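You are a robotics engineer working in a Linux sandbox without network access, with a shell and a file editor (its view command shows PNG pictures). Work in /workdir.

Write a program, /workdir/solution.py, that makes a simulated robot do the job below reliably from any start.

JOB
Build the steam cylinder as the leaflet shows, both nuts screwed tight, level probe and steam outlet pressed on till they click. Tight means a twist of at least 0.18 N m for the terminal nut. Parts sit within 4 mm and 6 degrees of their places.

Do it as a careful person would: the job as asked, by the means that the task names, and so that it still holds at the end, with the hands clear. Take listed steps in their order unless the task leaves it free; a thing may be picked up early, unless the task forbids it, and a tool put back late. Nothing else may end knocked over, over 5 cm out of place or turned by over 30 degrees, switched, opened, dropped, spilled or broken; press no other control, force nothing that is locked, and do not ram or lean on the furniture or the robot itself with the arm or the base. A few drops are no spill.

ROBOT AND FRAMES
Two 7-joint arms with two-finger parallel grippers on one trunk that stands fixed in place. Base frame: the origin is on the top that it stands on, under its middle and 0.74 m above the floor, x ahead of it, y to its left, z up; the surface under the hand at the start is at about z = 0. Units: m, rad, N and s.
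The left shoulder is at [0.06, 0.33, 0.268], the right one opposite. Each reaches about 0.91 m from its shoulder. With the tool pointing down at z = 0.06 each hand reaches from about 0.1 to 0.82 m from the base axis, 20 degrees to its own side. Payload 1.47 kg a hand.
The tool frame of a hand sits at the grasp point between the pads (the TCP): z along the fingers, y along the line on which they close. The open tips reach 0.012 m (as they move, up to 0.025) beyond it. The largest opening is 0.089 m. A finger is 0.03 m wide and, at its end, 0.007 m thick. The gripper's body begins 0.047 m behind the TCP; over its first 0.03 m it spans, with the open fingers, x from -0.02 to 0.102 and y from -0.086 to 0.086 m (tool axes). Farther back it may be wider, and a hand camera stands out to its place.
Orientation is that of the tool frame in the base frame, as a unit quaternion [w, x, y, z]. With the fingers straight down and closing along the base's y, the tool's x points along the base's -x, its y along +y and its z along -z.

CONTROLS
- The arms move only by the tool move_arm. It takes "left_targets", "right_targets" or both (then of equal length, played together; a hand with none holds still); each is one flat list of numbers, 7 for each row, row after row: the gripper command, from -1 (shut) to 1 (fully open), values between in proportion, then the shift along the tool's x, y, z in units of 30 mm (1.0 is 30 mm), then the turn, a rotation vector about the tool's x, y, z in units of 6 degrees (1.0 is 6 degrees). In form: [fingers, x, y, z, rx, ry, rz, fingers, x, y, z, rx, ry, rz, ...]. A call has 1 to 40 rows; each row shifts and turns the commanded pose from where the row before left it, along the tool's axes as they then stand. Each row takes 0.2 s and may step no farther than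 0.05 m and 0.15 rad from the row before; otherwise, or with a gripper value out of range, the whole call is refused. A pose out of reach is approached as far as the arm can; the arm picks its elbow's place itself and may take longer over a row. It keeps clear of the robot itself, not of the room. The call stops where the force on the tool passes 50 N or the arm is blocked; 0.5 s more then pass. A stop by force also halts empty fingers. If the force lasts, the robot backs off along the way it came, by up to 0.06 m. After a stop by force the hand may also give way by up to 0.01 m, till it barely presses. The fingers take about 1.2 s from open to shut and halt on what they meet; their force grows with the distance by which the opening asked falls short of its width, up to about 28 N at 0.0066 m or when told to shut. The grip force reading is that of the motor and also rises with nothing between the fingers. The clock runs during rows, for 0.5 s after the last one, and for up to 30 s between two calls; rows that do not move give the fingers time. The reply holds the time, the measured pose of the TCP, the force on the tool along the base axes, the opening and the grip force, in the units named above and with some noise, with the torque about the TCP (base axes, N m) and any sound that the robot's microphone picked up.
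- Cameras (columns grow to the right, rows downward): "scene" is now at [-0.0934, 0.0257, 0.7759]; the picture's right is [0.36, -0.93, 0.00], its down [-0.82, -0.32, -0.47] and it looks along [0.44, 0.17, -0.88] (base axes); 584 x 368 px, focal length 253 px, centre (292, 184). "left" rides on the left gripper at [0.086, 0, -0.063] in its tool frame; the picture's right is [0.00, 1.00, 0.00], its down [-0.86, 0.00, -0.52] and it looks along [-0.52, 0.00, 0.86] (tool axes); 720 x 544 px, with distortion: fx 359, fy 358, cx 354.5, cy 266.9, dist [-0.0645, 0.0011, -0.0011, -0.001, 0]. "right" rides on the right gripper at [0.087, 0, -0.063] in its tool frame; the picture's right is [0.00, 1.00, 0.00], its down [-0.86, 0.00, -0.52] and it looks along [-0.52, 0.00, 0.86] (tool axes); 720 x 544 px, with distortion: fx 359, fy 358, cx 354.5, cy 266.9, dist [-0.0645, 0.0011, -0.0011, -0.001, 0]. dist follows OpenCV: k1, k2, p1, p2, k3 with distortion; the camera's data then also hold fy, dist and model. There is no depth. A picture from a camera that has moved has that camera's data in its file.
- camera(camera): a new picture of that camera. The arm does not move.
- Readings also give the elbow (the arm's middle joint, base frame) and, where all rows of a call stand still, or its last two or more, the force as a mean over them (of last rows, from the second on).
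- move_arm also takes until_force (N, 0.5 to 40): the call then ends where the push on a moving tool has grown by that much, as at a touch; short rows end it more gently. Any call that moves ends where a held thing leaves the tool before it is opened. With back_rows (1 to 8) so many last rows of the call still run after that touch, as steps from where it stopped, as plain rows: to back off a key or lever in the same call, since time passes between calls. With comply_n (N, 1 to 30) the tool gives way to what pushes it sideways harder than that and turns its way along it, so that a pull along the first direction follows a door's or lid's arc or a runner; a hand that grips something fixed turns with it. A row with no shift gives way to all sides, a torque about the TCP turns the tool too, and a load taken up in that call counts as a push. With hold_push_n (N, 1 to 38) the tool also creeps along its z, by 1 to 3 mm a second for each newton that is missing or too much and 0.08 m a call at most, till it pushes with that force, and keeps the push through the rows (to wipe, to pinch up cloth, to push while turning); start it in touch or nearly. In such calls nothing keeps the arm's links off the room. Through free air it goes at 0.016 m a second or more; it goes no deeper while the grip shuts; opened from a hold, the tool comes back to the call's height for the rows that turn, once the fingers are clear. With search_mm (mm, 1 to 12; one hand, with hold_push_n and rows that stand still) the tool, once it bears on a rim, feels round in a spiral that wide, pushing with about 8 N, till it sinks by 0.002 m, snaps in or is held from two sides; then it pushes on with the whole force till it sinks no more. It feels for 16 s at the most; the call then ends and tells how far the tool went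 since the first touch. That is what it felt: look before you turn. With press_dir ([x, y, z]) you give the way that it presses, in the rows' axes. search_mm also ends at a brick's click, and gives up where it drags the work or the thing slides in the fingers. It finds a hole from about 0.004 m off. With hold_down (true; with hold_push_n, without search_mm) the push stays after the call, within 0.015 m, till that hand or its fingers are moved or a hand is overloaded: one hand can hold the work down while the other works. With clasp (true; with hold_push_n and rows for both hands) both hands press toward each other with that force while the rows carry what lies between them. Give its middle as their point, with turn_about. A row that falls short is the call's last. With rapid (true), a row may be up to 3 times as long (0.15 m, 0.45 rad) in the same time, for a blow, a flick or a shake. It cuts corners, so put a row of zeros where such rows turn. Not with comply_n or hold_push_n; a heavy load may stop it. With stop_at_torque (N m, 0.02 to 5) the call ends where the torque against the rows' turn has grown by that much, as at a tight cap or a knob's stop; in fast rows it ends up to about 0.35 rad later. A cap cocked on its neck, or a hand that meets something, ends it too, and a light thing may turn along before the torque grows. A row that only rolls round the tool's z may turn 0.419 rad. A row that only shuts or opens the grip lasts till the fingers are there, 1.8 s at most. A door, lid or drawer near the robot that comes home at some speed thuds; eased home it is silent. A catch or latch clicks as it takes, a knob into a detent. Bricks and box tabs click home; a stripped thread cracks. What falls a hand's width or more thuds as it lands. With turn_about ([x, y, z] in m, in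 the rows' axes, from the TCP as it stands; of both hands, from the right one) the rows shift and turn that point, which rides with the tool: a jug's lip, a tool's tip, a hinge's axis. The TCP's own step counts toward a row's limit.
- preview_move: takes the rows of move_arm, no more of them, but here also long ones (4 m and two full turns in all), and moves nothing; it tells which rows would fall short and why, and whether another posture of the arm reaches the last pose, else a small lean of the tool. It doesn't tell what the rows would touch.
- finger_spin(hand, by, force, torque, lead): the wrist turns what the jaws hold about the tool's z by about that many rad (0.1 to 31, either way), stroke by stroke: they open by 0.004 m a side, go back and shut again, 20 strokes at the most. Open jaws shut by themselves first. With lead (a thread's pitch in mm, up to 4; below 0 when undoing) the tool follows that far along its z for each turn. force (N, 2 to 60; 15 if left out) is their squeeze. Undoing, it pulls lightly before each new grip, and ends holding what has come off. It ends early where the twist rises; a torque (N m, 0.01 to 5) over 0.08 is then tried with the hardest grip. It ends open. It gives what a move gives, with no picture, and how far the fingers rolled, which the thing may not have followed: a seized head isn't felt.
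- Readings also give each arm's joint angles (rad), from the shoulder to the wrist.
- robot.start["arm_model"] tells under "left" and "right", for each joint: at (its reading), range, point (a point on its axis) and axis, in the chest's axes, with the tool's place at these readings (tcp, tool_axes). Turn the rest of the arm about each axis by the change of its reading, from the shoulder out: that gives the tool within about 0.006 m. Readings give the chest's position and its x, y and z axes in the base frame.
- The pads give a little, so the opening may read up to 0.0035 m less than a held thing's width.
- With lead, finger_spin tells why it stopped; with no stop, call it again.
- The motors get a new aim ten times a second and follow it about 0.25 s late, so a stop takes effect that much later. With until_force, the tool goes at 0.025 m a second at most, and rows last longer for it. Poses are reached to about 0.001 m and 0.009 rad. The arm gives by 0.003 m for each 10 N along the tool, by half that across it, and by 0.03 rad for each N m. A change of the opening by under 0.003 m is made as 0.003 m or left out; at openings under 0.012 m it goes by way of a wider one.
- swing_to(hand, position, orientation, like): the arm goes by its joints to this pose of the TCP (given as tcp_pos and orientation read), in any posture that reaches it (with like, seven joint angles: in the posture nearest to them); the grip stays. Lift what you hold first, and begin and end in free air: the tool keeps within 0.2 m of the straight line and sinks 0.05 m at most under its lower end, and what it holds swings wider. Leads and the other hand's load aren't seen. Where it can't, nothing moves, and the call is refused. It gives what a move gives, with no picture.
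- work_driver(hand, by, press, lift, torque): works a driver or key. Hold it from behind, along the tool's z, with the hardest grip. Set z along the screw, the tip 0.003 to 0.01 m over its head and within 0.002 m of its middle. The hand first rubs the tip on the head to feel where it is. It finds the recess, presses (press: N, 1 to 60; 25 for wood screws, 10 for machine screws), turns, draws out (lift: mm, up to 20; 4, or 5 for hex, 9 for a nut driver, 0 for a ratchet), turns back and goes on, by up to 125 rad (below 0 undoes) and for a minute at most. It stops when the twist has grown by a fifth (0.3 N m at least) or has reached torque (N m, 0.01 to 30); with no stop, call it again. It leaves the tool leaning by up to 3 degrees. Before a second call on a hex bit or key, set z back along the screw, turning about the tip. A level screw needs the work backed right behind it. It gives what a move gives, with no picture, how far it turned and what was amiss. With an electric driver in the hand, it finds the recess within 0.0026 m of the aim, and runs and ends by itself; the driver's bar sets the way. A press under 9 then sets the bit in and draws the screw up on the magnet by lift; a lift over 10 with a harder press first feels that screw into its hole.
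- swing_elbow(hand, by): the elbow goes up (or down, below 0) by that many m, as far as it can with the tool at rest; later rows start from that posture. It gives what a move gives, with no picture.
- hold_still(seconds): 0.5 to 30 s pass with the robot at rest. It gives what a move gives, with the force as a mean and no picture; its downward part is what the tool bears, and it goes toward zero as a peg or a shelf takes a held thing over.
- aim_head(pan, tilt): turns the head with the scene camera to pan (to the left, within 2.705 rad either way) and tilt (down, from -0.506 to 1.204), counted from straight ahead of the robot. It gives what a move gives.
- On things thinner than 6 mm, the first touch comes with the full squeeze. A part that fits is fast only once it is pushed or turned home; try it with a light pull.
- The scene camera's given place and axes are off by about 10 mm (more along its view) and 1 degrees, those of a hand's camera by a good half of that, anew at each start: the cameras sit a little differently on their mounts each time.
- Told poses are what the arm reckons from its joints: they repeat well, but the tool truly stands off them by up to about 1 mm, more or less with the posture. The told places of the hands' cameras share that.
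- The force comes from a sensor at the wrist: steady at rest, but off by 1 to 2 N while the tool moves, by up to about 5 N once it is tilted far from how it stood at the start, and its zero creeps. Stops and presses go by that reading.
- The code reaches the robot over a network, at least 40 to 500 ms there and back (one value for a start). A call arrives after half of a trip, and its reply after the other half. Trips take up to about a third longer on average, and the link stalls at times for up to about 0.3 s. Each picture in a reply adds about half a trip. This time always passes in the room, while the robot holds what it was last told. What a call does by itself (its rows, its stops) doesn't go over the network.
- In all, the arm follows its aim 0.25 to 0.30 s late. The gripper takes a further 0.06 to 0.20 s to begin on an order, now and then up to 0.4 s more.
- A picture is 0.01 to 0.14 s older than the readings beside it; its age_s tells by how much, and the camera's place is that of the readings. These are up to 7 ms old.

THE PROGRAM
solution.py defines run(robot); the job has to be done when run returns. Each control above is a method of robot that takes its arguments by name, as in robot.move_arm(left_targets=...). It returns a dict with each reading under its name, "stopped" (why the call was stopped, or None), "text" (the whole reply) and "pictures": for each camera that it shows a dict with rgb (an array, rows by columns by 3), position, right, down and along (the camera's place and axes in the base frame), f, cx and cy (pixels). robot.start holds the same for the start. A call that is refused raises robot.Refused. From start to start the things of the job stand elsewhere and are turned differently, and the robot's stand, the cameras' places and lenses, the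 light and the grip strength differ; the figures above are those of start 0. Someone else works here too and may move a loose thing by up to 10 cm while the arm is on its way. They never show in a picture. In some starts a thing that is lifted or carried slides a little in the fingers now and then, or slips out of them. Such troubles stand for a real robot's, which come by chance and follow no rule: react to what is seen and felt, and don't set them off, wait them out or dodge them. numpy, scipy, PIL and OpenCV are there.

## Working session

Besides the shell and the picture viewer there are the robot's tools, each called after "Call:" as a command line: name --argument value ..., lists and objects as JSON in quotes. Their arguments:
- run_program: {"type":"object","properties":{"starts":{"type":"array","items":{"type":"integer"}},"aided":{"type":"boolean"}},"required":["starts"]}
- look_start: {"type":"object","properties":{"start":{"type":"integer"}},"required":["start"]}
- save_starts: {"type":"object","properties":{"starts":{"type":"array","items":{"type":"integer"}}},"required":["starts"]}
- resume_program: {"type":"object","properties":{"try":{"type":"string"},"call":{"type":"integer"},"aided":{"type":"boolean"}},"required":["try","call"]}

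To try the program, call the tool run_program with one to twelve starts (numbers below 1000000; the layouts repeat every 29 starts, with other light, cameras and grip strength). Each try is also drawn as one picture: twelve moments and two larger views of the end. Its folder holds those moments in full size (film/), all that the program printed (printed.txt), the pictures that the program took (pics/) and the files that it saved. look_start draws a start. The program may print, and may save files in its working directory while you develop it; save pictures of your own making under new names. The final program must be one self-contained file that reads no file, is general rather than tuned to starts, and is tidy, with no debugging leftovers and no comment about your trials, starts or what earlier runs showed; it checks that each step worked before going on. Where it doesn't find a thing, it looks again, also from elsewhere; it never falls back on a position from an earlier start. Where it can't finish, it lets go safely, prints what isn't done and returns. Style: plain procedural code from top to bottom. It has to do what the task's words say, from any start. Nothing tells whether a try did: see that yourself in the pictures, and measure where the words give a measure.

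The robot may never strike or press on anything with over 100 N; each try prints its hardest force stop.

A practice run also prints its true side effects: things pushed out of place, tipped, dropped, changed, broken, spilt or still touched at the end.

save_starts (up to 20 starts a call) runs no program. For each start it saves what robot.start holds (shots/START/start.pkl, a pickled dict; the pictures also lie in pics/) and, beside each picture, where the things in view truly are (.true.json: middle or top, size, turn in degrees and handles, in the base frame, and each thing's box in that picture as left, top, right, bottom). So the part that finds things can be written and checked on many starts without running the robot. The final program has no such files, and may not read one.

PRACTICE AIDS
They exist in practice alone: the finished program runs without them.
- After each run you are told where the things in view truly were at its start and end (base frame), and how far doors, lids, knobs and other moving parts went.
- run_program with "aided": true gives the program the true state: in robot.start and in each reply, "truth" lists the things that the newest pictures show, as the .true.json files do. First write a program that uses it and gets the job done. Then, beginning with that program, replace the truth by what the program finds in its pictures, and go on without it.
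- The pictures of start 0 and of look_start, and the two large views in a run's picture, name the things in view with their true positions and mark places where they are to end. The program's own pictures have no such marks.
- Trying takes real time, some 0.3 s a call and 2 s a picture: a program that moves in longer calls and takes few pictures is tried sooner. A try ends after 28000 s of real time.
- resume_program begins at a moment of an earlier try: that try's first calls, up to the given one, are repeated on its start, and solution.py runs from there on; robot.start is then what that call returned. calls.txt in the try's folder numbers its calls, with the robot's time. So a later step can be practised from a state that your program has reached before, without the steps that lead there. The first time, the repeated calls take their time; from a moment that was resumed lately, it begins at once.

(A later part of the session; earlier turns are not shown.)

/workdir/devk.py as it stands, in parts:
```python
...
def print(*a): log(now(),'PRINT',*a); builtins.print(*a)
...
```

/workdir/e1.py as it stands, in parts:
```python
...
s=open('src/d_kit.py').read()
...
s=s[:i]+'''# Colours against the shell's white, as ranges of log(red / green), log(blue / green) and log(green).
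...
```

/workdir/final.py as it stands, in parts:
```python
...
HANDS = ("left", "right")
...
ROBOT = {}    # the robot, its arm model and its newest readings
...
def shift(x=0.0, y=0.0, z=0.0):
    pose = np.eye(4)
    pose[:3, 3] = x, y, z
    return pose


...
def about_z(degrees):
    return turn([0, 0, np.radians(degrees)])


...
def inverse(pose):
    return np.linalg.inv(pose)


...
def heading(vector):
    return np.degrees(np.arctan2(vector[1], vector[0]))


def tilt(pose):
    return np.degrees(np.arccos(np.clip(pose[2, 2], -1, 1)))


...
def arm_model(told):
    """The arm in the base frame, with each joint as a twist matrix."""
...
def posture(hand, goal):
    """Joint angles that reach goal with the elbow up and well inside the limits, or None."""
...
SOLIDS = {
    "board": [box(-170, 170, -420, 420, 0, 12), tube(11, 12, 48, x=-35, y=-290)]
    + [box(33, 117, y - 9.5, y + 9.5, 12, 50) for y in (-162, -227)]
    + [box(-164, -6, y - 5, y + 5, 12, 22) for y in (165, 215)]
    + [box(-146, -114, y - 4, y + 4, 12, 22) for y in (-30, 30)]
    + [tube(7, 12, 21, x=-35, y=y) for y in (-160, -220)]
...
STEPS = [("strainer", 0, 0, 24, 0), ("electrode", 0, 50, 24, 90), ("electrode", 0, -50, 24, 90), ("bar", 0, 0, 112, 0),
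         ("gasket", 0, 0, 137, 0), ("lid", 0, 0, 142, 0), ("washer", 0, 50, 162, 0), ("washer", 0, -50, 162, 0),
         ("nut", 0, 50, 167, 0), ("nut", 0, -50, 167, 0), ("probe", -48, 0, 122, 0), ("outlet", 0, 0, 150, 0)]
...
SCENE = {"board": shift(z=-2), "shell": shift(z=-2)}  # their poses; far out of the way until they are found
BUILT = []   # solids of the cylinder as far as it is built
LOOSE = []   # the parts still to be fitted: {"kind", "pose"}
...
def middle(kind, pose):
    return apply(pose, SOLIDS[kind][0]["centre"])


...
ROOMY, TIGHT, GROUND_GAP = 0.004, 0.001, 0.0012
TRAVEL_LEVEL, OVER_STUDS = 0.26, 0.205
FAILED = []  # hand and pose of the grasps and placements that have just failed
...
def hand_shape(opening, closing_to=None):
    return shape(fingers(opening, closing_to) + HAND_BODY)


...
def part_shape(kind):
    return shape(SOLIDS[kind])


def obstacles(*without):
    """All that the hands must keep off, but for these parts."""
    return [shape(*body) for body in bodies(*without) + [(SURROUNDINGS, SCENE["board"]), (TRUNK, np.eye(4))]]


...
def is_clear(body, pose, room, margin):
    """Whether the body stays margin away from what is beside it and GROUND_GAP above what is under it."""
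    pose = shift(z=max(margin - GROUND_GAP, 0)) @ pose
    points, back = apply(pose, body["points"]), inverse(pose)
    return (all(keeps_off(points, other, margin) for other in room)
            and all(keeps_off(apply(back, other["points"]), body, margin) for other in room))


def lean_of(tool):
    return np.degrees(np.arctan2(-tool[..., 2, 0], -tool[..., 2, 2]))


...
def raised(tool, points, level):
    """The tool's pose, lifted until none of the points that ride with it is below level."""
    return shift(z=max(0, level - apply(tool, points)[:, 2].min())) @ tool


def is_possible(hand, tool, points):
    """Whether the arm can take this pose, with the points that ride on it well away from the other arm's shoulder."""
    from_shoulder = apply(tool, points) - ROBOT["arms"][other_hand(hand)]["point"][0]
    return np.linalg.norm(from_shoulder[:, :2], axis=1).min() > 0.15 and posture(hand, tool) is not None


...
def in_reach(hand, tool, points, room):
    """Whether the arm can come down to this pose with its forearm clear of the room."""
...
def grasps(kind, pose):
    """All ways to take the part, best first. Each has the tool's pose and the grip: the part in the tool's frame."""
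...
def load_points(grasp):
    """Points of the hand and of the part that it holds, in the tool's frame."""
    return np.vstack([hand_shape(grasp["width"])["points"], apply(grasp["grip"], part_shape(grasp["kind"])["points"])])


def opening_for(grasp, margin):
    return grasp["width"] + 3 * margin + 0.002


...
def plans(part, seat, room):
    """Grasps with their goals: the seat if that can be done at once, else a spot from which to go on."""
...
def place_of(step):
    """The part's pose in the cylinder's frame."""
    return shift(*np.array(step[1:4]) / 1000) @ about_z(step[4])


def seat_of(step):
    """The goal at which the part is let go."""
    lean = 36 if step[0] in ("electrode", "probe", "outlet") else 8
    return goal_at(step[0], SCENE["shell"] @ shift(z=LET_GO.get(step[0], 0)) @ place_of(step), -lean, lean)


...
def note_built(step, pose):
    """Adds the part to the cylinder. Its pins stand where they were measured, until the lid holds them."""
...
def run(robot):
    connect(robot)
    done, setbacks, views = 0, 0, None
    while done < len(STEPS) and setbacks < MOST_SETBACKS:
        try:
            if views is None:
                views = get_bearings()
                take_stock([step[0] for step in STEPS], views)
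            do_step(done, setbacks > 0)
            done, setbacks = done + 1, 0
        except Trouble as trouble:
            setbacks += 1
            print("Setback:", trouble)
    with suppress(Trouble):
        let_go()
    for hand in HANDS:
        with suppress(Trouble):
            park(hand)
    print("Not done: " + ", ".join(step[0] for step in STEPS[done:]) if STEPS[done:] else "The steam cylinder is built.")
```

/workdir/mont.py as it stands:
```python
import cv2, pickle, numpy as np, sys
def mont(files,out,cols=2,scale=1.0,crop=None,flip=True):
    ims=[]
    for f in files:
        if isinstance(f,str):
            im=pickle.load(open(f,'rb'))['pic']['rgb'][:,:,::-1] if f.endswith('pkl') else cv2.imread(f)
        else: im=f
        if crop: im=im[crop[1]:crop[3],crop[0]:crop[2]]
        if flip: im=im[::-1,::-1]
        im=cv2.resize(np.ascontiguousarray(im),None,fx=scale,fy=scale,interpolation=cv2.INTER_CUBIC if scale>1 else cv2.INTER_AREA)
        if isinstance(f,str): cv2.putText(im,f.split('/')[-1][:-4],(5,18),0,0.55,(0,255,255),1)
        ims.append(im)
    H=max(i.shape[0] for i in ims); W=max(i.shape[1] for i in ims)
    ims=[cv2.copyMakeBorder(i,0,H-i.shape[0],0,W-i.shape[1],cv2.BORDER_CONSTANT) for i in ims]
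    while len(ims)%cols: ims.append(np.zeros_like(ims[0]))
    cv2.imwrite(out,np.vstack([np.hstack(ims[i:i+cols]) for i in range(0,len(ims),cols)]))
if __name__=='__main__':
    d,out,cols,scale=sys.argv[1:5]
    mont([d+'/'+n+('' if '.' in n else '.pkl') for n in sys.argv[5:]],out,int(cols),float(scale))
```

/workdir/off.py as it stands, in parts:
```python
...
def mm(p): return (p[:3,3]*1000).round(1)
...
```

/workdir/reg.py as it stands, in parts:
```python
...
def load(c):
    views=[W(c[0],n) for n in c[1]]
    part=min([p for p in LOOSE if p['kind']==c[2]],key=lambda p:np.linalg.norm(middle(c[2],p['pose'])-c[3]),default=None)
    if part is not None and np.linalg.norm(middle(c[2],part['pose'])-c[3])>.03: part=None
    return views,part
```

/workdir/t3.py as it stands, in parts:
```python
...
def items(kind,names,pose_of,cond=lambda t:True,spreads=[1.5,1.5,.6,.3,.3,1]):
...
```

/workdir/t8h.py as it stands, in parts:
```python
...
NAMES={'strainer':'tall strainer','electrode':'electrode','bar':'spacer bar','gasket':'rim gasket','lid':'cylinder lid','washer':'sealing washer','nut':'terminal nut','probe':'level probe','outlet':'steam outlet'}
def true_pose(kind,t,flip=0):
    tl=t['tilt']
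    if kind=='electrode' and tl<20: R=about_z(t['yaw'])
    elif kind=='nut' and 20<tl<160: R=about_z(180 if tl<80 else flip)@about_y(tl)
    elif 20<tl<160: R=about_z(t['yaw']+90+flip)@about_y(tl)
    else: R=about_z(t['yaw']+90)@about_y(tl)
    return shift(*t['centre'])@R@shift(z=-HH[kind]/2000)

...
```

```bash
cd /workdir; python3 - <<'E'
import json,glob
for n in range(29):
    seen={}
    for f in glob.glob('shots/%d/**/*.true.json'%n,recursive=True):
        d=json.load(open(f))
        d=d if isinstance(d,list) else d.get('things',d)
        for t in d: seen[t['name']]=t
    l=[t for k,t in seen.items() if 'leaflet' in k]; s=[t for k,t in seen.items() if 'shell' in k]
    if n==0:
        for k,t in seen.items(): print(k,{a:b for a,b in t.items() if a in('centre','size','yaw','tilt')})
    if l and s: print(n,[round(a-b,3) for a,b in zip(l[0]['centre'][:2],s[0]['centre'])],end='; ')
E
```

```text
tall strainer {'centre': [0.457, -0.158, 0.066], 'size': [0.03, 0.03, 0.108], 'yaw': 125.0, 'tilt': 0}
electrode {'centre': [0.43, -0.047, 0.092], 'size': [0.014, 0.06, 0.16], 'yaw': -90.0, 'tilt': 1}
spacer bar {'centre': [0.225, 0.18, 0.027], 'size': [0.126, 0.026, 0.01], 'yaw': -90.0, 'tilt': 0}
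rim gasket {'centre': [0.27, 0.37, 0.025], 'size': [0.151, 0.151, 0.005], 'yaw': -90.0, 'tilt': 0}
cylinder lid {'centre': [0.44, 0.37, 0.024], 'size': [0.151, 0.151, 0.024], 'yaw': -90.0, 'tilt': 0}
sealing washer {'centre': [0.32, -0.04, 0.024], 'size': [0.024, 0.024, 0.005], 'yaw': -90.0, 'tilt': 0}
terminal nut {'centre': [0.278, -0.028, 0.019], 'size': [0.026, 0.026, 0.014], 'yaw': -131.0, 'tilt': 0}
level probe {'centre': [0.197, -0.082, 0.02], 'size': [0.016, 0.016, 0.056], 'yaw': 41.0, 'tilt': 90}
steam outlet {'centre': [0.209, -0.143, 0.027], 'size': [0.034, 0.032, 0.046], 'yaw': 124.0, 'tilt': 101}
cylinder shell {'centre': [0.355, 0.18, 0.081], 'size': [0.161, 0.161, 0.137], 'yaw': -90.0, 'tilt': 0}
cylinder kit board {'centre': [0.355, 0.18, 0.024], 'size': [0.84, 0.34, 0.048], 'yaw': -90.0, 'tilt': 0}
blue work t-shirt {'centre': [0.358, -0.358, 0.048]}
cylinder leaflet {'centre': [0.642, 0.385, 0.133], 'size': [0.42, 0.193, 0.265], 'yaw': -90.0, 'tilt': 0}
0 [0.287, 0.205]; 1 [0.282, 0.215]; 2 [0.287, 0.203]; 4 [0.289, 0.173]; 6 [0.283, 0.202]; 7 [0.286, 0.187]; 8 [0.288, 0.26]; 10 [0.284, 0.223]; 11 [0.282, 0.215]; 12 [0.282, 0.215]; 13 [0.284, 0.231]; 17 [0.282, 0.215]; 19 [0.288, 0.254]; 20 [0.282, 0.215]; 22 [0.282, 0.215]; 24 [0.284, 0.223]; 26 [0.282, 0.215]; 27 [0.282, 0.215]; 28 [0.29, 0.268]; 
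```

View /workdir/runs/033_start233/film.png

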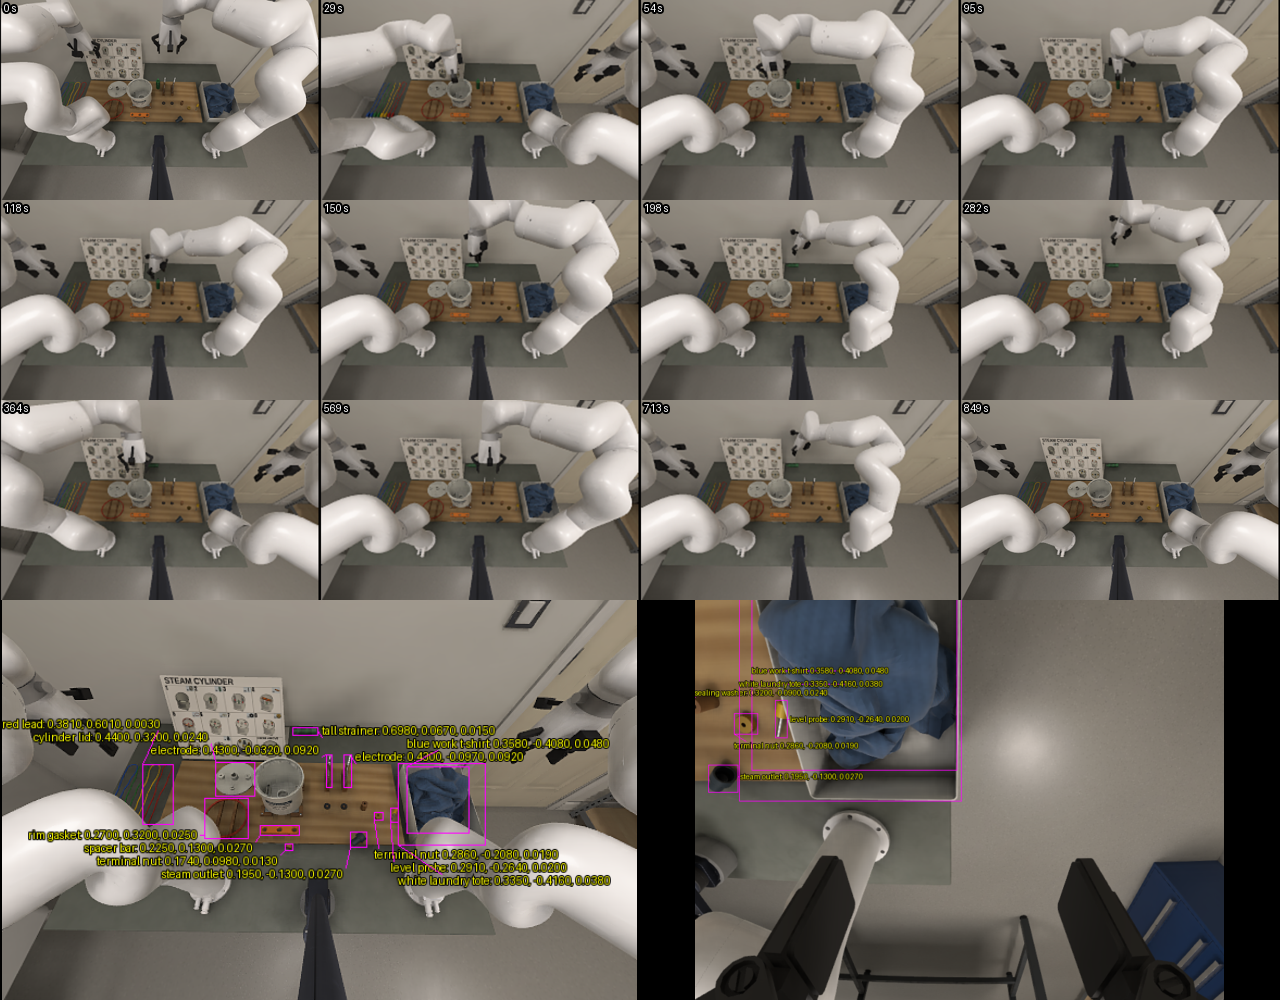

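```bash
cd /workdir && cat mock.py | head -120; cat t55.py; cat t54.py
```

```text
# kinematic mock: control flow and planning only; vision is replaced by the truth
import sys,os,glob,pickle,time
for f in sorted(glob.glob('/workdir/src/*.py')): exec(compile(open(f).read(),f,'exec'))
sys.path.insert(0,'/workdir'); from tab import load
LAY=int(sys.argv[1]); st=pickle.load(open('/workdir/shots/0/start.pkl','rb')); th=load(LAY)
HH={'strainer':108,'electrode':160,'bar':10,'gasket':5,'lid':24,'washer':5,'nut':14,'probe':56,'outlet':46}
src=open('/workdir/t8h.py').read(); exec(src[src.index('NAMES='):src.index('def setup')])
WORLD=[{'kind':k,'pose':true_pose(k,t)} for k,n in NAMES.items() for t in th.get(n,[])]
if os.environ.get('NUDGE'):
    for p in WORLD:
        if p['kind']=='probe': p['pose']=shift(*eval(os.environ['NUDGE']))@shift(.1685,.1621,.02)@about_z(-52.7)@about_y(90)
SH=shift(*th['cylinder shell'][0]['centre'][:2])
class Robot:
    Refused=type('Refused',(Exception,),{})
    start=st
    def __init__(s): s.p={}; s.w={h:FULL_OPENING for h in HANDS}; s.t=0; s.held={}; s.n=0
    def reply(s,**k):
        r=dict(stopped=None,text='',time_s=s.t,pictures={}); s.n+=1
        for h in HANDS:
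            p=s.p.setdefault(h,tool_pose(h)); x,y,z,w=Rotation.from_matrix(p[:3,:3]).as_quat()
            r.update({h+'_tcp_pos':p[:3,3].copy(),h+'_orientation':[w,x,y,z],h+'_gripper_width':s.w[h],h+'_wrist_force':[0,0,0],h+'_joint angles':(lambda j:[0]*7 if j is None else j)(posture(h,p))})
            if h in s.held: s.held[h][0]['pose']=p@s.held[h][1]
        r.update(k); return r
    def preview_move(s,**k): return {'text':'every row is in reach'}
    def swing_to(s,hand,position,orientation,like):
        w,x,y,z=orientation; p=shift(*position); p[:3,:3]=Rotation.from_quat([x,y,z,w]).as_matrix(); s.p[hand]=p; s.t+=2.5; return s.reply()
    def hold_still(s,seconds): s.t+=seconds; return s.reply()
    def camera(s,camera): return s.reply(pictures={camera:st['pictures'][camera]})
    def finger_spin(s,hand,**k): s.t+=150; return s.reply(stopped='torque',**{'fingers rolled':15})
    def move_arm(s,**k):
        h='left' if 'left_targets' in k else 'right'; rows=np.reshape(k[h+'_targets'],(-1,7)); p=s.p.setdefault(h,tool_pose(h))
        for r in rows:
            assert np.linalg.norm(r[1:4])*.03<=.05 and np.linalg.norm(r[4:])*np.radians(6)<=.15,r
            p=p@shift(*(r[1:4]*.03))@turn(r[4:]*np.radians(6)); s.t+=max(.2,np.linalg.norm(r[1:4])*.03/.025*('until_force' in k))
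        s.p[h]=p; s.t+=.8; w=(rows[-1,0]+1)/2*FULL_OPENING
        if w>0: s.held.pop(h,None); s.w[h]=w
        elif h not in s.held:
            s.w[h]=0
            if LAST and is_near(LAST[0]['tool'],p,.004,3):
                g=LAST.pop(); part=near(g['kind'],middle(g['kind'],g['tool']@g['grip'])); s.held[h]=(part,inverse(p)@part['pose']); s.w[h]=g['width']
        return s.reply(text='heard: snap' if 'stop_at_torque' in k else '')
LAST=[]
def near(kind,point): return min((p for p in WORLD if p['kind']==kind),key=lambda p:np.linalg.norm(middle(kind,p['pose'])-point))
def make_view(hand,picture,tool,opening): return dict(lens=None,hand=hand,tool=tool,opening=opening)
def find_shell(v): return .6,SH
def calibrate(h,a,b): SCENE.update(shell=SH,board=SH); return .6
def leads(v,kind,n): return [(.5,p['pose']) for p in WORLD if p['kind']==kind and np.linalg.norm((p['pose']-SH)[:2,3])>.08]
def identify(v,kind,point,*a): assert v; return .5,near(kind,point)['pose']
def follow(v,s,pose,*a): assert v; return .5,pose
def refine(v,s,pose,*a): return .5,pose
def by_colour(v,k,f,o): return f
def measure_grip(v,g): return g['grip']
cd0=come_down_on
def come_down_on(part,g):
    print('   %4.0f %3.0fs %s %s y%.0f l%.0f w%.0f'%(ROBOT['robot'].t,time.process_time(),part['kind'],g['hand'],heading(g['tool'][:3,1])-90,lean_of(g['tool']),g.get('width',0)*1000)); LAST[:]=[g] if 'grip' in g else []; return cd0(part,g)
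SAVE=False; os.makedirs('/tmp/mk%d'%LAY,exist_ok=True); os.chdir('/tmp/mk%d'%LAY); open('log.txt','w'); open('calls.log','w')
if len(sys.argv)>2:
    mg0=measure_grip
    def measure_grip(v,g): BEST.append(0); return mg0(v,g)
    exec(open('/workdir/devk.py').read())
if os.environ.get('FORCE'):
    tr0=transfers
    def transfers(kind,pose,goals,room,margins): return tr0(kind,pose,goals,room,(0.007,) if kind=='bar' else margins)
r=Robot(); run(r); print('layout',LAY,'robot time %.0f'%r.t,'calls',r.n,'cpu %.0f'%time.process_time())
from t54 import *
from collections import Counter
def why(g,margin,room):
    h,tool=g['hand'],g['tool']
    if not is_clear(hand_shape(g["width"] + 0.002), inverse(g["grip"]), [part_shape(g["kind"])], 0.0002): return 'self'
    hs=hand_shape(opening_for(g, margin), g["width"])
    for i,o in enumerate(room):
        if not is_clear(hs,tool,[o],margin): return {0:'shell',1:'board',len(room)-1:'trunk',len(room)-2:'surr'}.get(i,'part')
    pts=load_points(g)
    if posture(h,tool) is None: return 'post'
    if not is_possible(h,tool,pts): return 'other'
    if not is_possible(h, raised(shift(z=0.09) @ tool, pts, OVER_STUDS + 0.025),pts): return "high"
    if not in_reach(h,tool,pts,room): return 'reach'
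    return 'OK'
def explain(part):
    room=obstacles(part); c={}
    for g in grasps(part['kind'],part['pose']):
        c.setdefault((g['hand'],round(lean_of(g['tool']))),Counter())[why(g,TIGHT,room)]+=1
    for k in sorted(c): print('  ',k,dict(c[k]))
if __name__=='__main__':
    setup(9,'runs/029_start193'); part=[p for p in LOOSE if p['kind']=='nut'][0]; explain(part)
    t0=time.time(); p=next(plans(part,seat_of(STEPS[9]),obstacles(part)),None); print(p and (p[0]['hand'],lean_of(p[0]['tool']),p[0]['opening'],mm(p[1]['pose'])),time.time()-t0)
    for part in near_base(9,0,16):
        if abs(part['pose'][0,3]-.171)<.002 and abs(part['pose'][1,3]+.172)<.002:
            explain(part)
            t0=time.time(); p=next(plans(part,seat_of(STEPS[9]),obstacles(part)),None); print(p and (p[0]['hand'],lean_of(p[0]['tool']),p[0]['opening'],mm(p[1]['pose'])),time.time()-t0)
# no-plan share near the bases
from t44 import *
def near_base(i,t,n,seed=0,d='runs/026_start133'):
    rng=np.random.default_rng(seed); k=STEPS[i][0]; c=0
    while c<n:
        setup(i,d); LOOSE[:]=[p for p in LOOSE if p['kind']!=k]
        s=rng.choice([-1,1]); r=rng.uniform(.13,.25); a=rng.uniform(-.3,1.3); pt=np.array([.06+r*np.cos(a),s*(.33-r*np.sin(a)),0])
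        loc=apply(inverse(SCENE['board']),pt)
        if pt[0]<.13: continue
        lev=.012 if abs(loc[0])<.17 and abs(loc[1])<.42 else 0
        pose=resting(k,pt,lev,t,rng.uniform(0,360))
        room=obstacles()
        if is_clear(part_shape(k),shift(z=.002)@pose,room,.0005):
            c+=1; part={'kind':k,'pose':pose}; LOOSE.append(part); yield part
if __name__=='__main__':
  for i,t in eval(sys.argv[1]):
    o=[];t0=time.time();n=16
    for part in near_base(i,t,n):
        p=next(plans(part,seat_of(STEPS[i]),obstacles(part)),None)
        if p is None: o.append((middle(part['kind'],part['pose'])[:2]*1000).round().astype(int).tolist()+[round(heading(part['pose'][:3,2]))])
    print(STEPS[i][0],t,'%d/%d'%(len(o),n),o,'%.0f s'%(time.time()-t0),'shell',mm(SCENE['shell']),flush=True)
```

```bash
cd /workdir && grep -h "PRINT" runs/0{26,28,29,31,32}_*/log.txt | sed 's/.*PRINT //; s/Setback: //; s/stopped in row [0-9]*/stopped/; s/left\|right/X/g' | cut -c1-80 | sort | uniq -c | sort -rn; ls runs/033_start235 runs/033_start235/pics | head -20; du -sh runs; df -h /workdir | tail -1
```

```text
     35 The steam cylinder is built.
     13 the X hand was stopped: stopped (X hand): the held thing X the tool; the command
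     12 injected
     11 Trying again: the X hand was stopped: stopped (X hand): the held thing X the too
     10 the gasket was not found
      7 Trying again: the probe cannot be brought to its place in this grip
      7 Trying again: the X hand cannot rise
      7 Trying again: no way was found to grip the bar
      6 no way was found to grip the bar
      4 the bar has slipped
      4 Trying again: no way was found to grip the nut
      2 the strainer has slipped
      2 no way was found to grip the strainer
      2 Trying again: the fingers missed the nut
      2 Trying again: the electrode cannot be brought to its place in this grip
      2 Trying again: no way was found to grip the washer
      1 the outlet cannot be brought to its place in this grip
      1 the fingers missed the nut
      1 the bar is no longer where it was
      1 no way was found to grip the probe
      1 Trying again: the strainer has slipped
      1 Trying again: the probe is no longer where it was
      1 Trying again: the outlet has slipped
      1 Trying again: the gasket has slipped
      1 Trying again: the fingers met something on their way to the lid
      1 Trying again: the X hand was stopped: stopped (X hand): the force on the tool pa
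      1 Stopped: the probe cannot be brought to its place in this grip
      1 Stopped: the X hand was stopped: out of reach
      1 Stopped: the X hand cannot rise
      1 Stopped: no way was found to grip the bar
      1 Not done: strainer, electrode, electrode, bar, gasket, lid, washer, washer, nut,
      1 Not done: probe, outlet
      1 Not done: nut, probe, outlet
      1 Not done: gasket, lid, washer, washer, nut, nut, probe, outlet
      1 Not done: bar, gasket, lid, washer, washer, nut, nut, probe, outlet
runs/033_start235:
calls.txt
film
film.png
pics
printed.txt
solution.py

runs/033_start235/pics:
000_left.json
000_left.png
000_right.json
000_right.png
000_scene.json
000_scene.png
005_left.json
005_left.png
007_left.json
007_left.png
011_left.json
22G	runs
/dev/vda        252G   24G   58G  30% /
```

```bash
cd /workdir && cat t44.py; cat off.py; cat t8h.py; ls runs/033_start235/pics | tail -30 | tr '\n' ' '; cat runs/033_start235/pics/005_left.json; tail -5 runs/033_start235/calls.txt
```

```text
# share of random resting poses without a plan
from off import *
st=pickle.load(open('shots/0/start.pkl','rb')); ROBOT.update(now=dict(st)); ROBOT['arms']={h:arm_model(st['arm_model'][h]) for h in HANDS}
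def setup(i,d='runs/026_start133'):
    m,w,sc,b,lo,_,_=pickle.load(open('%s/state%02d.pkl'%(d,i),'rb')); MOUNT.update(m); WHITE.update(w); SCENE.update(sc); BUILT[:]=b; LOOSE[:]=lo
def samples(i,t,zone,n,seed=0):
    rng=np.random.default_rng(seed); k=STEPS[i][0]; c=0
    while c<n:
        setup(i); LOOSE[:]=[p for p in LOOSE if p['kind']!=k]
        if zone=='lid': r,lev=.07*rng.random()**.5,.1476
        elif zone=='near': r,lev=rng.uniform(.08,.13),.012
        a=rng.uniform(0,6.283); pt=apply(SCENE['shell'],[r*np.cos(a),r*np.sin(a),0]) if zone!='board' else apply(SCENE['board'],[rng.uniform(-.15,.15),rng.uniform(-.38,.3),0])
        pose=resting(k,pt,.012 if zone=='board' else lev,t,rng.uniform(0,360))
        room=[shape(*b) for b in bodies()]
        if is_clear(part_shape(k),shift(z=.002)@pose,room,.0005):
            c+=1; part={'kind':k,'pose':pose}; LOOSE.append(part); yield part
if __name__=='__main__':
  for i,t,zone in eval(sys.argv[1]):
    o=[];t0=time.time();n=12
    for part in samples(i,t,zone,n):
        p=next(plans(part,seat_of(STEPS[i]),obstacles(part)),None)
        if p is not None and len(sys.argv)>2: print("   ",mm(part["pose"]),p[0]["hand"],"lean %.0f"%lean_of(p[0]["tool"]),mm(p[0]["pad"]),"%.1f"%(1000*(finger_reach(p[0]["width"])-p[0]["pad"][2,3])),mm(p[1]["pose"]))
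        if p is None: o.append((apply(inverse(SCENE['shell']),middle(part['kind'],part['pose']))[:2]*1000).round().astype(int).tolist())
    print(STEPS[i][0],t,zone,'%d/%d'%(len(o),n),o,'%.0f s'%(time.time()-t0),flush=True)
# offline harness
import pickle,glob,time,sys,os
for f in sorted(glob.glob('/workdir/src/*.py')): exec(compile(open(f).read(),f,'exec'))
np.set_printoptions(suppress=True,precision=2,linewidth=170)
def V(d,n):
    p=pickle.load(open('%s/%s.pkl'%(d,n),'rb')); v=make_view(p.get('hand','right'),p['pic'],p['tool'],p['w']); v['truth']=p['truth']; v['name']=n; return v
def T(d,name): return [t for t in pickle.load(open(d+'/all.pkl','rb')) if name in t['name']]
def mm(p): return (p[:3,3]*1000).round(1)
def overlay(v,bodies,others=[],scale=3,pad=15,crop=True,size=None):
    P=[project(v,outline(v,s,pose,others)[0],pose) for s,pose in bodies]; P=np.vstack(P)
    im=v['lens']['rgb'][:,:,::-1]; x0=y0=0
    if crop and len(P):
        x0,y0=np.maximum(P.min(0)-pad,0).astype(int); x1,y1=(P.max(0)+pad).astype(int); im=im[y0:y1,x0:x1]
    if size: scale=size/max(im.shape[:2])
    im=cv2.resize(im,None,fx=scale,fy=scale,interpolation=cv2.INTER_CUBIC)
    im=(255*(im/255.)**.75).astype(np.uint8)
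    for u in P-[x0,y0]: cv2.circle(im,tuple(int(round(((k+.5)*scale-.5)*16)) for k in u),16,(255,0,255),-1,cv2.LINE_AA,4)
    return im
from mont import mont
DS=sorted(glob.glob('/workdir/runs/017_*'))
def fitdims(build,par,free,data,reaches=(3,2,2),sig=1.5):
    """data: list of [views,pose,spreads,others,(mount)]; per-item pose is refitted together with the dimensions"""
    par=dict(par); par0=dict(par)
    def pts(p,sp,eye):
        out=[edges_of(s,sp,eye) for s in build(p) if s['edges']]; return np.vstack([o[0] for o in out]),np.vstack([o[1] for o in out])
    for reach in reaches:
        A=np.eye(len(free))/sig**2*4; b=np.array([(par0[k]-par[k]) for k in free])/sig**2*4; scs=[]
        for it in data:
            views,pose,spreads,others,mount=it; MOUNT.update(mount); solids=build(par)
            sc,pose=refine(views,solids,pose,spreads,others); it[1]=pose; scs.append(sc)
            sp6=np.r_[np.array(spreads[:3])/1000,np.radians(spreads[3:])]; fr=shift(*apply(pose,solids[0]['centre']))
            J=[];g=[];w=[]
            for v in views:
                cam=camera_pose(v); eye=apply(inverse(pose),cam[:3,3]); sp=4*np.linalg.norm(eye-solids[0]['centre'])/359
                P,D=pts(par,sp,eye); ok=in_sight(v,apply(pose,P),[(solids,pose)]+others); tc=inverse(cam)@pose
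                u=project(v,apply(tc,P)); al=unit(project(v,apply(tc,P+1e-4*D))-u); n=np.c_[-al[:,1],al[:,0]]
                cols=[]
                for k in free:
                    for e in (1e-4,-1e-4):
                        Q=pts({**par,k:par[k]+e},sp,eye)[0]
                        if Q.shape==P.shape: break
                    cols.append(((project(v,apply(tc,Q))-u)*n).sum(1)/e)
                for way in np.eye(6): cols.append(((project(v,apply(inverse(cam)@fr@nudge(.01*way*sp6)@inverse(fr)@pose,P))-u)*n).sum(1)/.01)
                gap,tr=nearest_edges(v,u[ok],n[ok],reach); J.append(np.array(cols).T[ok]); g.append(gap); w.append(tr/(1+(gap/(.5*reach))**2))
            J=np.vstack(J);g=np.concatenate(g);w=np.concatenate(w); H=(J.T*w)@J; r=(J.T*w)@g; k=len(free)
            Hi=np.linalg.inv(H[k:,k:]+np.eye(6)); A+=H[:k,:k]-H[:k,k:]@Hi@H[k:,:k]; b+=r[:k]-H[:k,k:]@Hi@r[k:]
        d=np.linalg.solve(A,b)
        for k,x in zip(free,d): par[k]+=x
    print('score %.2f'%np.mean(scs),{k:(round(float(par[k]),2),round(float(s),2)) for k,s in zip(free,np.sqrt(np.diag(np.linalg.inv(A))))})
    return par
def CAL(d): 
    c=pickle.load(open('cal.pkl','rb')); return {h:c[d,h] for h in HANDS}
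HH={'strainer':108,'electrode':160,'bar':10,'gasket':5,'lid':24,'washer':5,'nut':14,'probe':56,'outlet':46}
def compare(kind,pose,truth):
    c=apply(pose,[0,0,HH[kind]/2000]); ts=[t for t in truth if kind in t['name']]
    if not ts: return '%s: no truth'%kind,0
    t=min(ts,key=lambda t:np.linalg.norm(c-t['centre'])); e=(c-t['centre'])*1000
    if t['tilt']>20 and t['tilt']<160: dy=wrapped(heading(pose[:3,2])-t['yaw']-90,180)
    elif kind in('lid','bar','electrode'): dy=wrapped(heading(pose[:3,0])-t['yaw']-(0 if kind=='electrode' else 90),360 if kind=='lid' else 180)
    else: dy=0
    bad=np.linalg.norm(e)>2.5 or abs(tilt(pose)-t['tilt'])>5 or abs(dy)>4
    return '%s e%s tilt %.0f/%d dyaw %.1f'%(kind,e.round(1).tolist(),tilt(pose),t['tilt'],dy),bad
ALLK=['lid','gasket','bar','strainer','electrode','electrode','outlet','probe','washer','washer','nut','nut']
def STATE(d):
    m,w,sc,lo=pickle.load(open('/workdir/st%s.pkl'%d[-2:],'rb')); MOUNT.update(m); WHITE.update(w); SCENE.update(sc); BUILT[:]=SOLIDS['shell']; LOOSE[:]=lo
def W(d,n,state=True):
    """view n of a dev run, with the program's state at that time"""
    if not d.startswith('/') and not d.startswith('runs'): d=glob.glob('/workdir/runs/%s_start%s'%tuple(d.split('.')))[0]
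    p=pickle.load(open('%s/v%03d.pkl'%(d,n),'rb')); v=make_view(p['hand'],p['pic'],p['tool'],p['w']); v['truth']=p['truth']; v['n']=n
    if state:
        m,w,sc,b,lo,he=p['state']; MOUNT.update(m); WHITE.update(w); SCENE.update(sc); BUILT[:]=b; LOOSE[:]=lo; HELD.clear(); HELD.update(he)
    return v
def label(im,t): cv2.putText(im,str(t),(3,14),0,.5,(0,255,255),1); return im
exec(open('off.py').read())
from tab import load
st=pickle.load(open('shots/0/start.pkl','rb'))
class R: start=st
connect(R)
NAMES={'strainer':'tall strainer','electrode':'electrode','bar':'spacer bar','gasket':'rim gasket','lid':'cylinder lid','washer':'sealing washer','nut':'terminal nut','probe':'level probe','outlet':'steam outlet'}
def true_pose(kind,t,flip=0):
    tl=t['tilt']
    if kind=='electrode' and tl<20: R=about_z(t['yaw'])
    elif kind=='nut' and 20<tl<160: R=about_z(180 if tl<80 else flip)@about_y(tl)
    elif 20<tl<160: R=about_z(t['yaw']+90+flip)@about_y(tl)
    else: R=about_z(t['yaw']+90)@about_y(tl)
    return shift(*t['centre'])@R@shift(z=-HH[kind]/2000)

def setup(s,upto,flip=0):
    th=load(s); sh=th['cylinder shell'][0]['centre']
    SCENE['shell']=SCENE['board']=shift(*sh[:2]); BUILT[:]=SOLIDS['shell']
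    LOOSE[:]=[{'kind':k,'pose':true_pose(k,t,flip)} for k,n in NAMES.items() for t in th.get(n,[])]
    for i,(kind,x,y,z,a) in enumerate(STEPS):
        local=shift(x/1000,y/1000,z/1000)@about_z(a)
        part=next((p for p in LOOSE if p['kind']==kind),None)
        if i==upto: return part,goal_at(kind,SCENE['shell']@shift(z=LET_GO.get(kind,0))@local,*((-36,36) if kind in('probe','outlet','electrode') else (-8,8)))
        LOOSE[:]=[p for p in LOOSE if p is not part]; BUILT.extend(placed(so,local) for so in SOLIDS[kind])
def gaps(body,pose,room):
    out=[]
    for bi,(solids,back) in enumerate(room['bodies']):
        for si,so in enumerate(solids):
            d=distance_to(so,apply(back@pose,body['points'])); out.append((round(d.min()*1000,1),bi,si,(body['points'][d.argmin()]*1000).round().tolist()))
    near=apply(inverse(pose),room['points'])
    for si,so in enumerate(body['solids']):
        d=distance_to(so,near); out.append((round(d.min()*1000,1),'hand',si,((room['points'][d.argmin()]-SCENE['shell'][:3,3])*1000).round().tolist()))
    return sorted(out,key=lambda o:o[0])[:2]
def why(kind,pose,room,n=12,f=lambda g:True):
    for g in [g for g in grasps(kind,pose) if f(g)][:n]:
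        print(g['hand'],round(heading(g['tool'][:3,1])-90),round(lean_of(g['tool'])),'w',g['width'],(g['centre']*1000).round(1),'ik',posture(g['hand'],g['tool']) is not None,in_reach(g['hand'],g['tool'],load_points(g),room),gaps(hand_shape(g['width']+.005,g['width']),g['tool'],room),gaps(hand_shape(g['width']+.002),np.eye(4),room_of([(SOLIDS[kind],g['grip'])]))[0][0])
820_right.json 820_right.png 825_left.json 825_left.png 828_left.json 828_left.png 831_left.json 831_left.png 834_left.json 834_left.png 839_left.json 839_left.png 842_left.json 842_left.png 844_left.json 844_left.png 846_left.json 846_left.png 849_right.json 849_right.png 851_right.json 851_right.png 856_left.json 856_left.png 859_left.json 859_left.png 862_left.json 862_left.png 865_left.json 865_left.png {"position": [0.2997, 0.26, 0.3987], "right": [-0.0005, 1.0, -0.001], "down": [0.9817, 0.0006, 0.1907], "along": [0.1907, -0.0009, -0.9817], "f": 359.0, "cx": 354.5, "cy": 266.9, "fy": 358.0, "dist": [-0.0645, 0.0011, -0.0011, -0.001, 0], "model": "radial", "age_s": 0.123}799 1956.2 s move_arm
800 1956.5 s camera
801 1985.9 s preview_move
802 1987.9 s move_arm
803 1991.1 s swing_to
```

```bash
cd /workdir && cat > cov.py <<'E'
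# planner coverage helpers on the true layouts
from off import *
from tab import load
from collections import Counter
st=pickle.load(open('/workdir/shots/0/start.pkl','rb')); ROBOT.update(now=dict(st)); ROBOT['arms']={h:arm_model(st['arm_model'][h]) for h in HANDS}
src=open('/workdir/t8h.py').read(); exec(src[src.index('NAMES='):src.index('def setup')])
TH={}
def setup(lay,upto):
    th=TH.get(lay) or TH.setdefault(lay,load(lay)); sh=th['cylinder shell'][0]['centre']
    SCENE['shell']=SCENE['board']=shift(*sh[:2]); BUILT[:]=[dict(s) for s in SOLIDS['shell']]; FAILED.clear()
    LOOSE[:]=[{'kind':k,'pose':true_pose(k,t)} for k,n in NAMES.items() for t in th.get(n,[])]
    for i,step in enumerate(STEPS):
        part=min((p for p in LOOSE if p['kind']==step[0]),key=lambda p:tilt(p['pose']),default=None)
        if i==upto: return part
        LOOSE[:]=[p for p in LOOSE if p is not part]; note_built(step,SCENE['shell']@place_of(step))
def why(g,margin,room):
    h,tool=g['hand'],g['tool']
    if not is_clear(hand_shape(g["width"] + 0.002), inverse(g["grip"]), [part_shape(g["kind"])], 0.0002): return 'self'
    hs=hand_shape(opening_for(g, margin), g["width"])
    for i,o in enumerate(room):
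        if not is_clear(hs,tool,[o],margin): return {0:'shell',1:'board',len(room)-1:'trunk',len(room)-2:'surr'}.get(i,'part')
    pts=load_points(g)
    if posture(h,tool) is None: return 'post'
    if not is_possible(h,tool,pts): return 'other'
    if not is_possible(h, raised(shift(z=0.09) @ tool, pts, OVER_STUDS + 0.025),pts): return "high"
    if not in_reach(h,tool,pts,room): return 'reach'
    return 'OK'
def explain(part):
    room=obstacles(part); c={}
    for g in grasps(part['kind'],part['pose']):
        c.setdefault((round(g['width']*1000),round(lean_of(g['tool']))),Counter())[g['hand'][0]+':'+why(g,TIGHT,room)]+=1
    for k in sorted(c): print('  ',k,dict(c[k]))
def plan(i,part): return next(plans(part,seat_of(STEPS[i]),obstacles(part)),None)
def show(p): return p and '%s y%.0f l%.0f w%.1f open%.0f pad%s -> %s t%.0f'%(p[0]['hand'],heading(p[0]['tool'][:3,1])-90,lean_of(p[0]['tool']),p[0]['width']*1000,p[0]['opening']*1000,mm(p[0]['pad']),mm(p[1]['pose']),tilt(p[1]['pose']))
def jitter(part,rng,s=.001,a=2):
    c=middle(part['kind'],part['pose']); part['pose']=shift(*rng.normal(0,s,2))@shift(*c)@about_z(rng.normal(0,a))@shift(*-c)@part['pose']
E
cat > t61.py <<'E'
from cov import *
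p=setup(3,10); print(mm(p['pose']),middle('probe',p['pose']),heading(p['pose'][:3,2])); explain(p); t=time.time(); print(show(plan(10,p)),time.time()-t)
rng=np.random.default_rng(0)
for k in range(6):
    p=setup(3,10); jitter(p,rng); print(show(plan(10,p)))
E
python3 t61.py
```

```text
[161.9 -99.5   8. ] [ 0.18 -0.14  0.01] -71.0
   (5, -68) {'l:post': 2, 'l:self': 2, 'r:self': 2, 'r:reach': 2}
   (5, -45) {'l:post': 2, 'l:self': 1, 'r:self': 1, 'r:OK': 1, 'l:board': 1, 'r:board': 1, 'r:reach': 1}
   (5, -30) {'l:self': 1, 'l:board': 2, 'r:board': 2, 'r:self': 1, 'l:post': 1, 'r:OK': 1}
   (5, -15) {'l:post': 3, 'l:self': 2, 'r:self': 2, 'r:OK': 4, 'l:board': 2, 'r:board': 2, 'l:high': 1}
   (5, 0) {'l:board': 28, 'l:OK': 6, 'r:board': 28, 'l:high': 6, 'r:OK': 12, 'l:self': 12, 'r:self': 12, 'l:other': 14, 'r:post': 20, 'l:reach': 6}
   (5, 15) {'l:self': 2, 'l:post': 3, 'r:OK': 4, 'r:self': 2, 'l:board': 2, 'r:board': 2, 'l:OK': 1}
   (5, 25) {'l:board': 3, 'l:self': 2, 'r:self': 2, 'r:board': 3, 'l:other': 1, 'l:post': 2, 'r:OK': 2, 'r:post': 1}
   (5, 33) {'l:board': 2, 'l:post': 2, 'r:OK': 2, 'r:board': 2}
   (16, -68) {'l:board': 2, 'r:board': 2}
   (16, -45) {'l:board': 2, 'r:board': 2}
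   (16, -30) {'l:board': 2, 'r:board': 2}
   (16, -15) {'l:board': 2, 'r:board': 2}
   (16, 0) {'l:board': 36, 'r:board': 36}
   (16, 15) {'l:board': 2, 'r:board': 2}
   (16, 25) {'l:board': 2, 'r:board': 2}
   (16, 33) {'l:board': 2, 'r:board': 2}
   (56, -68) {'l:board': 1, 'r:board': 1}
   (56, -45) {'l:board': 1, 'r:board': 1}
   (56, -30) {'l:board': 1, 'r:board': 1}
   (56, -15) {'l:board': 1, 'r:board': 1}
   (56, 0) {'l:board': 6, 'r:board': 6}
   (56, 15) {'l:board': 1, 'r:board': 1}
   (56, 25) {'l:board': 1, 'r:board': 1}
   (56, 33) {'l:board': 1, 'r:board': 1}
left y-251 l0 w4.8 open10 pad[ 0.   0.  21.6] -> [ 413.1 -211.9   20. ] t90 3.546032190322876
left y-250 l0 w4.8 open10 pad[ 0.   0.  21.6] -> [ 413.1 -211.9   20. ] t90
left y-250 l0 w4.8 open10 pad[ 0.   0.  21.6] -> [ 413.1 -211.9   20. ] t90
left y-252 l0 w4.8 open10 pad[ 0.   0.  21.6] -> [ 413.1 -211.9   20. ] t90
left y-251 l0 w4.8 open10 pad[ 0.   0.  21.6] -> [ 413.1 -211.9   20. ] t90
left y-253 l0 w4.8 open10 pad[ 0.   0.  21.6] -> [ 413.1 -211.9   20. ] t90
left y-252 l0 w4.8 open10 pad[ 0.   0.  21.6] -> [ 413.1 -211.9   20. ] t90
```

```bash
cd /workdir && ls runs/033_start235/pics/*.png | awk -F/ '{print $NF}' | tr '\n' ' ' | sed 's/.png//g' | cut -c 700-1500; grep -n "camera" runs/033_start235/calls.txt | wc -l
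```

```text
eft 513_left 529_left 532_left 536_left 539_left 544_left 553_left 557_left 559_left 561_left 565_right 567_right 571_right 574_right 577_right 580_right 586_right 598_right 610_left 613_left 620_left 636_left 639_left 644_left 647_left 651_left 654_left 656_left 658_left 662_right 664_right 670_left 673_left 676_left 679_left 683_left 686_left 688_left 690_left 694_right 696_right 701_left 704_left 707_left 710_left 714_left 718_left 720_left 722_left 725_right 727_right 732_left 735_left 738_left 741_left 746_left 749_left 751_left 753_left 756_right 758_right 763_left 766_left 769_left 772_left 777_left 780_left 782_left 784_left 787_right 789_right 794_left 797_left 800_left 803_left 808_left 811_left 813_left 815_left 818_right 820_right 825_left 828_left 831_left 834_left 839_left 842
167
```

```bash
cd /workdir && cat mont.py; python3 - <<'E'
import cv2,json
from mont import mont
ims=[cv2.resize(cv2.imread('runs/033_start235/pics/%d_left.png'%n),None,fx=.7,fy=.7) for n in (670,673,676,679)]
import numpy as np
cv2.imwrite('o.png',np.vstack([np.hstack(ims[:2]),np.hstack(ims[2:])]))
for n in (670,673,676,679): print(json.load(open('runs/033_start235/pics/%d_left.json'%n))['position'])
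E
```

```text
import cv2, pickle, numpy as np, sys
def mont(files,out,cols=2,scale=1.0,crop=None,flip=True):
    ims=[]
    for f in files:
        if isinstance(f,str):
            im=pickle.load(open(f,'rb'))['pic']['rgb'][:,:,::-1] if f.endswith('pkl') else cv2.imread(f)
        else: im=f
        if crop: im=im[crop[1]:crop[3],crop[0]:crop[2]]
        if flip: im=im[::-1,::-1]
        im=cv2.resize(np.ascontiguousarray(im),None,fx=scale,fy=scale,interpolation=cv2.INTER_CUBIC if scale>1 else cv2.INTER_AREA)
        if isinstance(f,str): cv2.putText(im,f.split('/')[-1][:-4],(5,18),0,0.55,(0,255,255),1)
        ims.append(im)
    H=max(i.shape[0] for i in ims); W=max(i.shape[1] for i in ims)
    ims=[cv2.copyMakeBorder(i,0,H-i.shape[0],0,W-i.shape[1],cv2.BORDER_CONSTANT) for i in ims]
    while len(ims)%cols: ims.append(np.zeros_like(ims[0]))
    cv2.imwrite(out,np.vstack([np.hstack(ims[i:i+cols]) for i in range(0,len(ims),cols)]))
if __name__=='__main__':
    d,out,cols,scale=sys.argv[1:5]
    mont([d+'/'+n+('' if '.' in n else '.pkl') for n in sys.argv[5:]],out,int(cols),float(scale))
[0.2249, -0.1693, 0.1913]
[0.0772, -0.1081, 0.191]
[0.2255, -0.1713, 0.1912]
[0.0785, -0.1098, 0.1905]
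```

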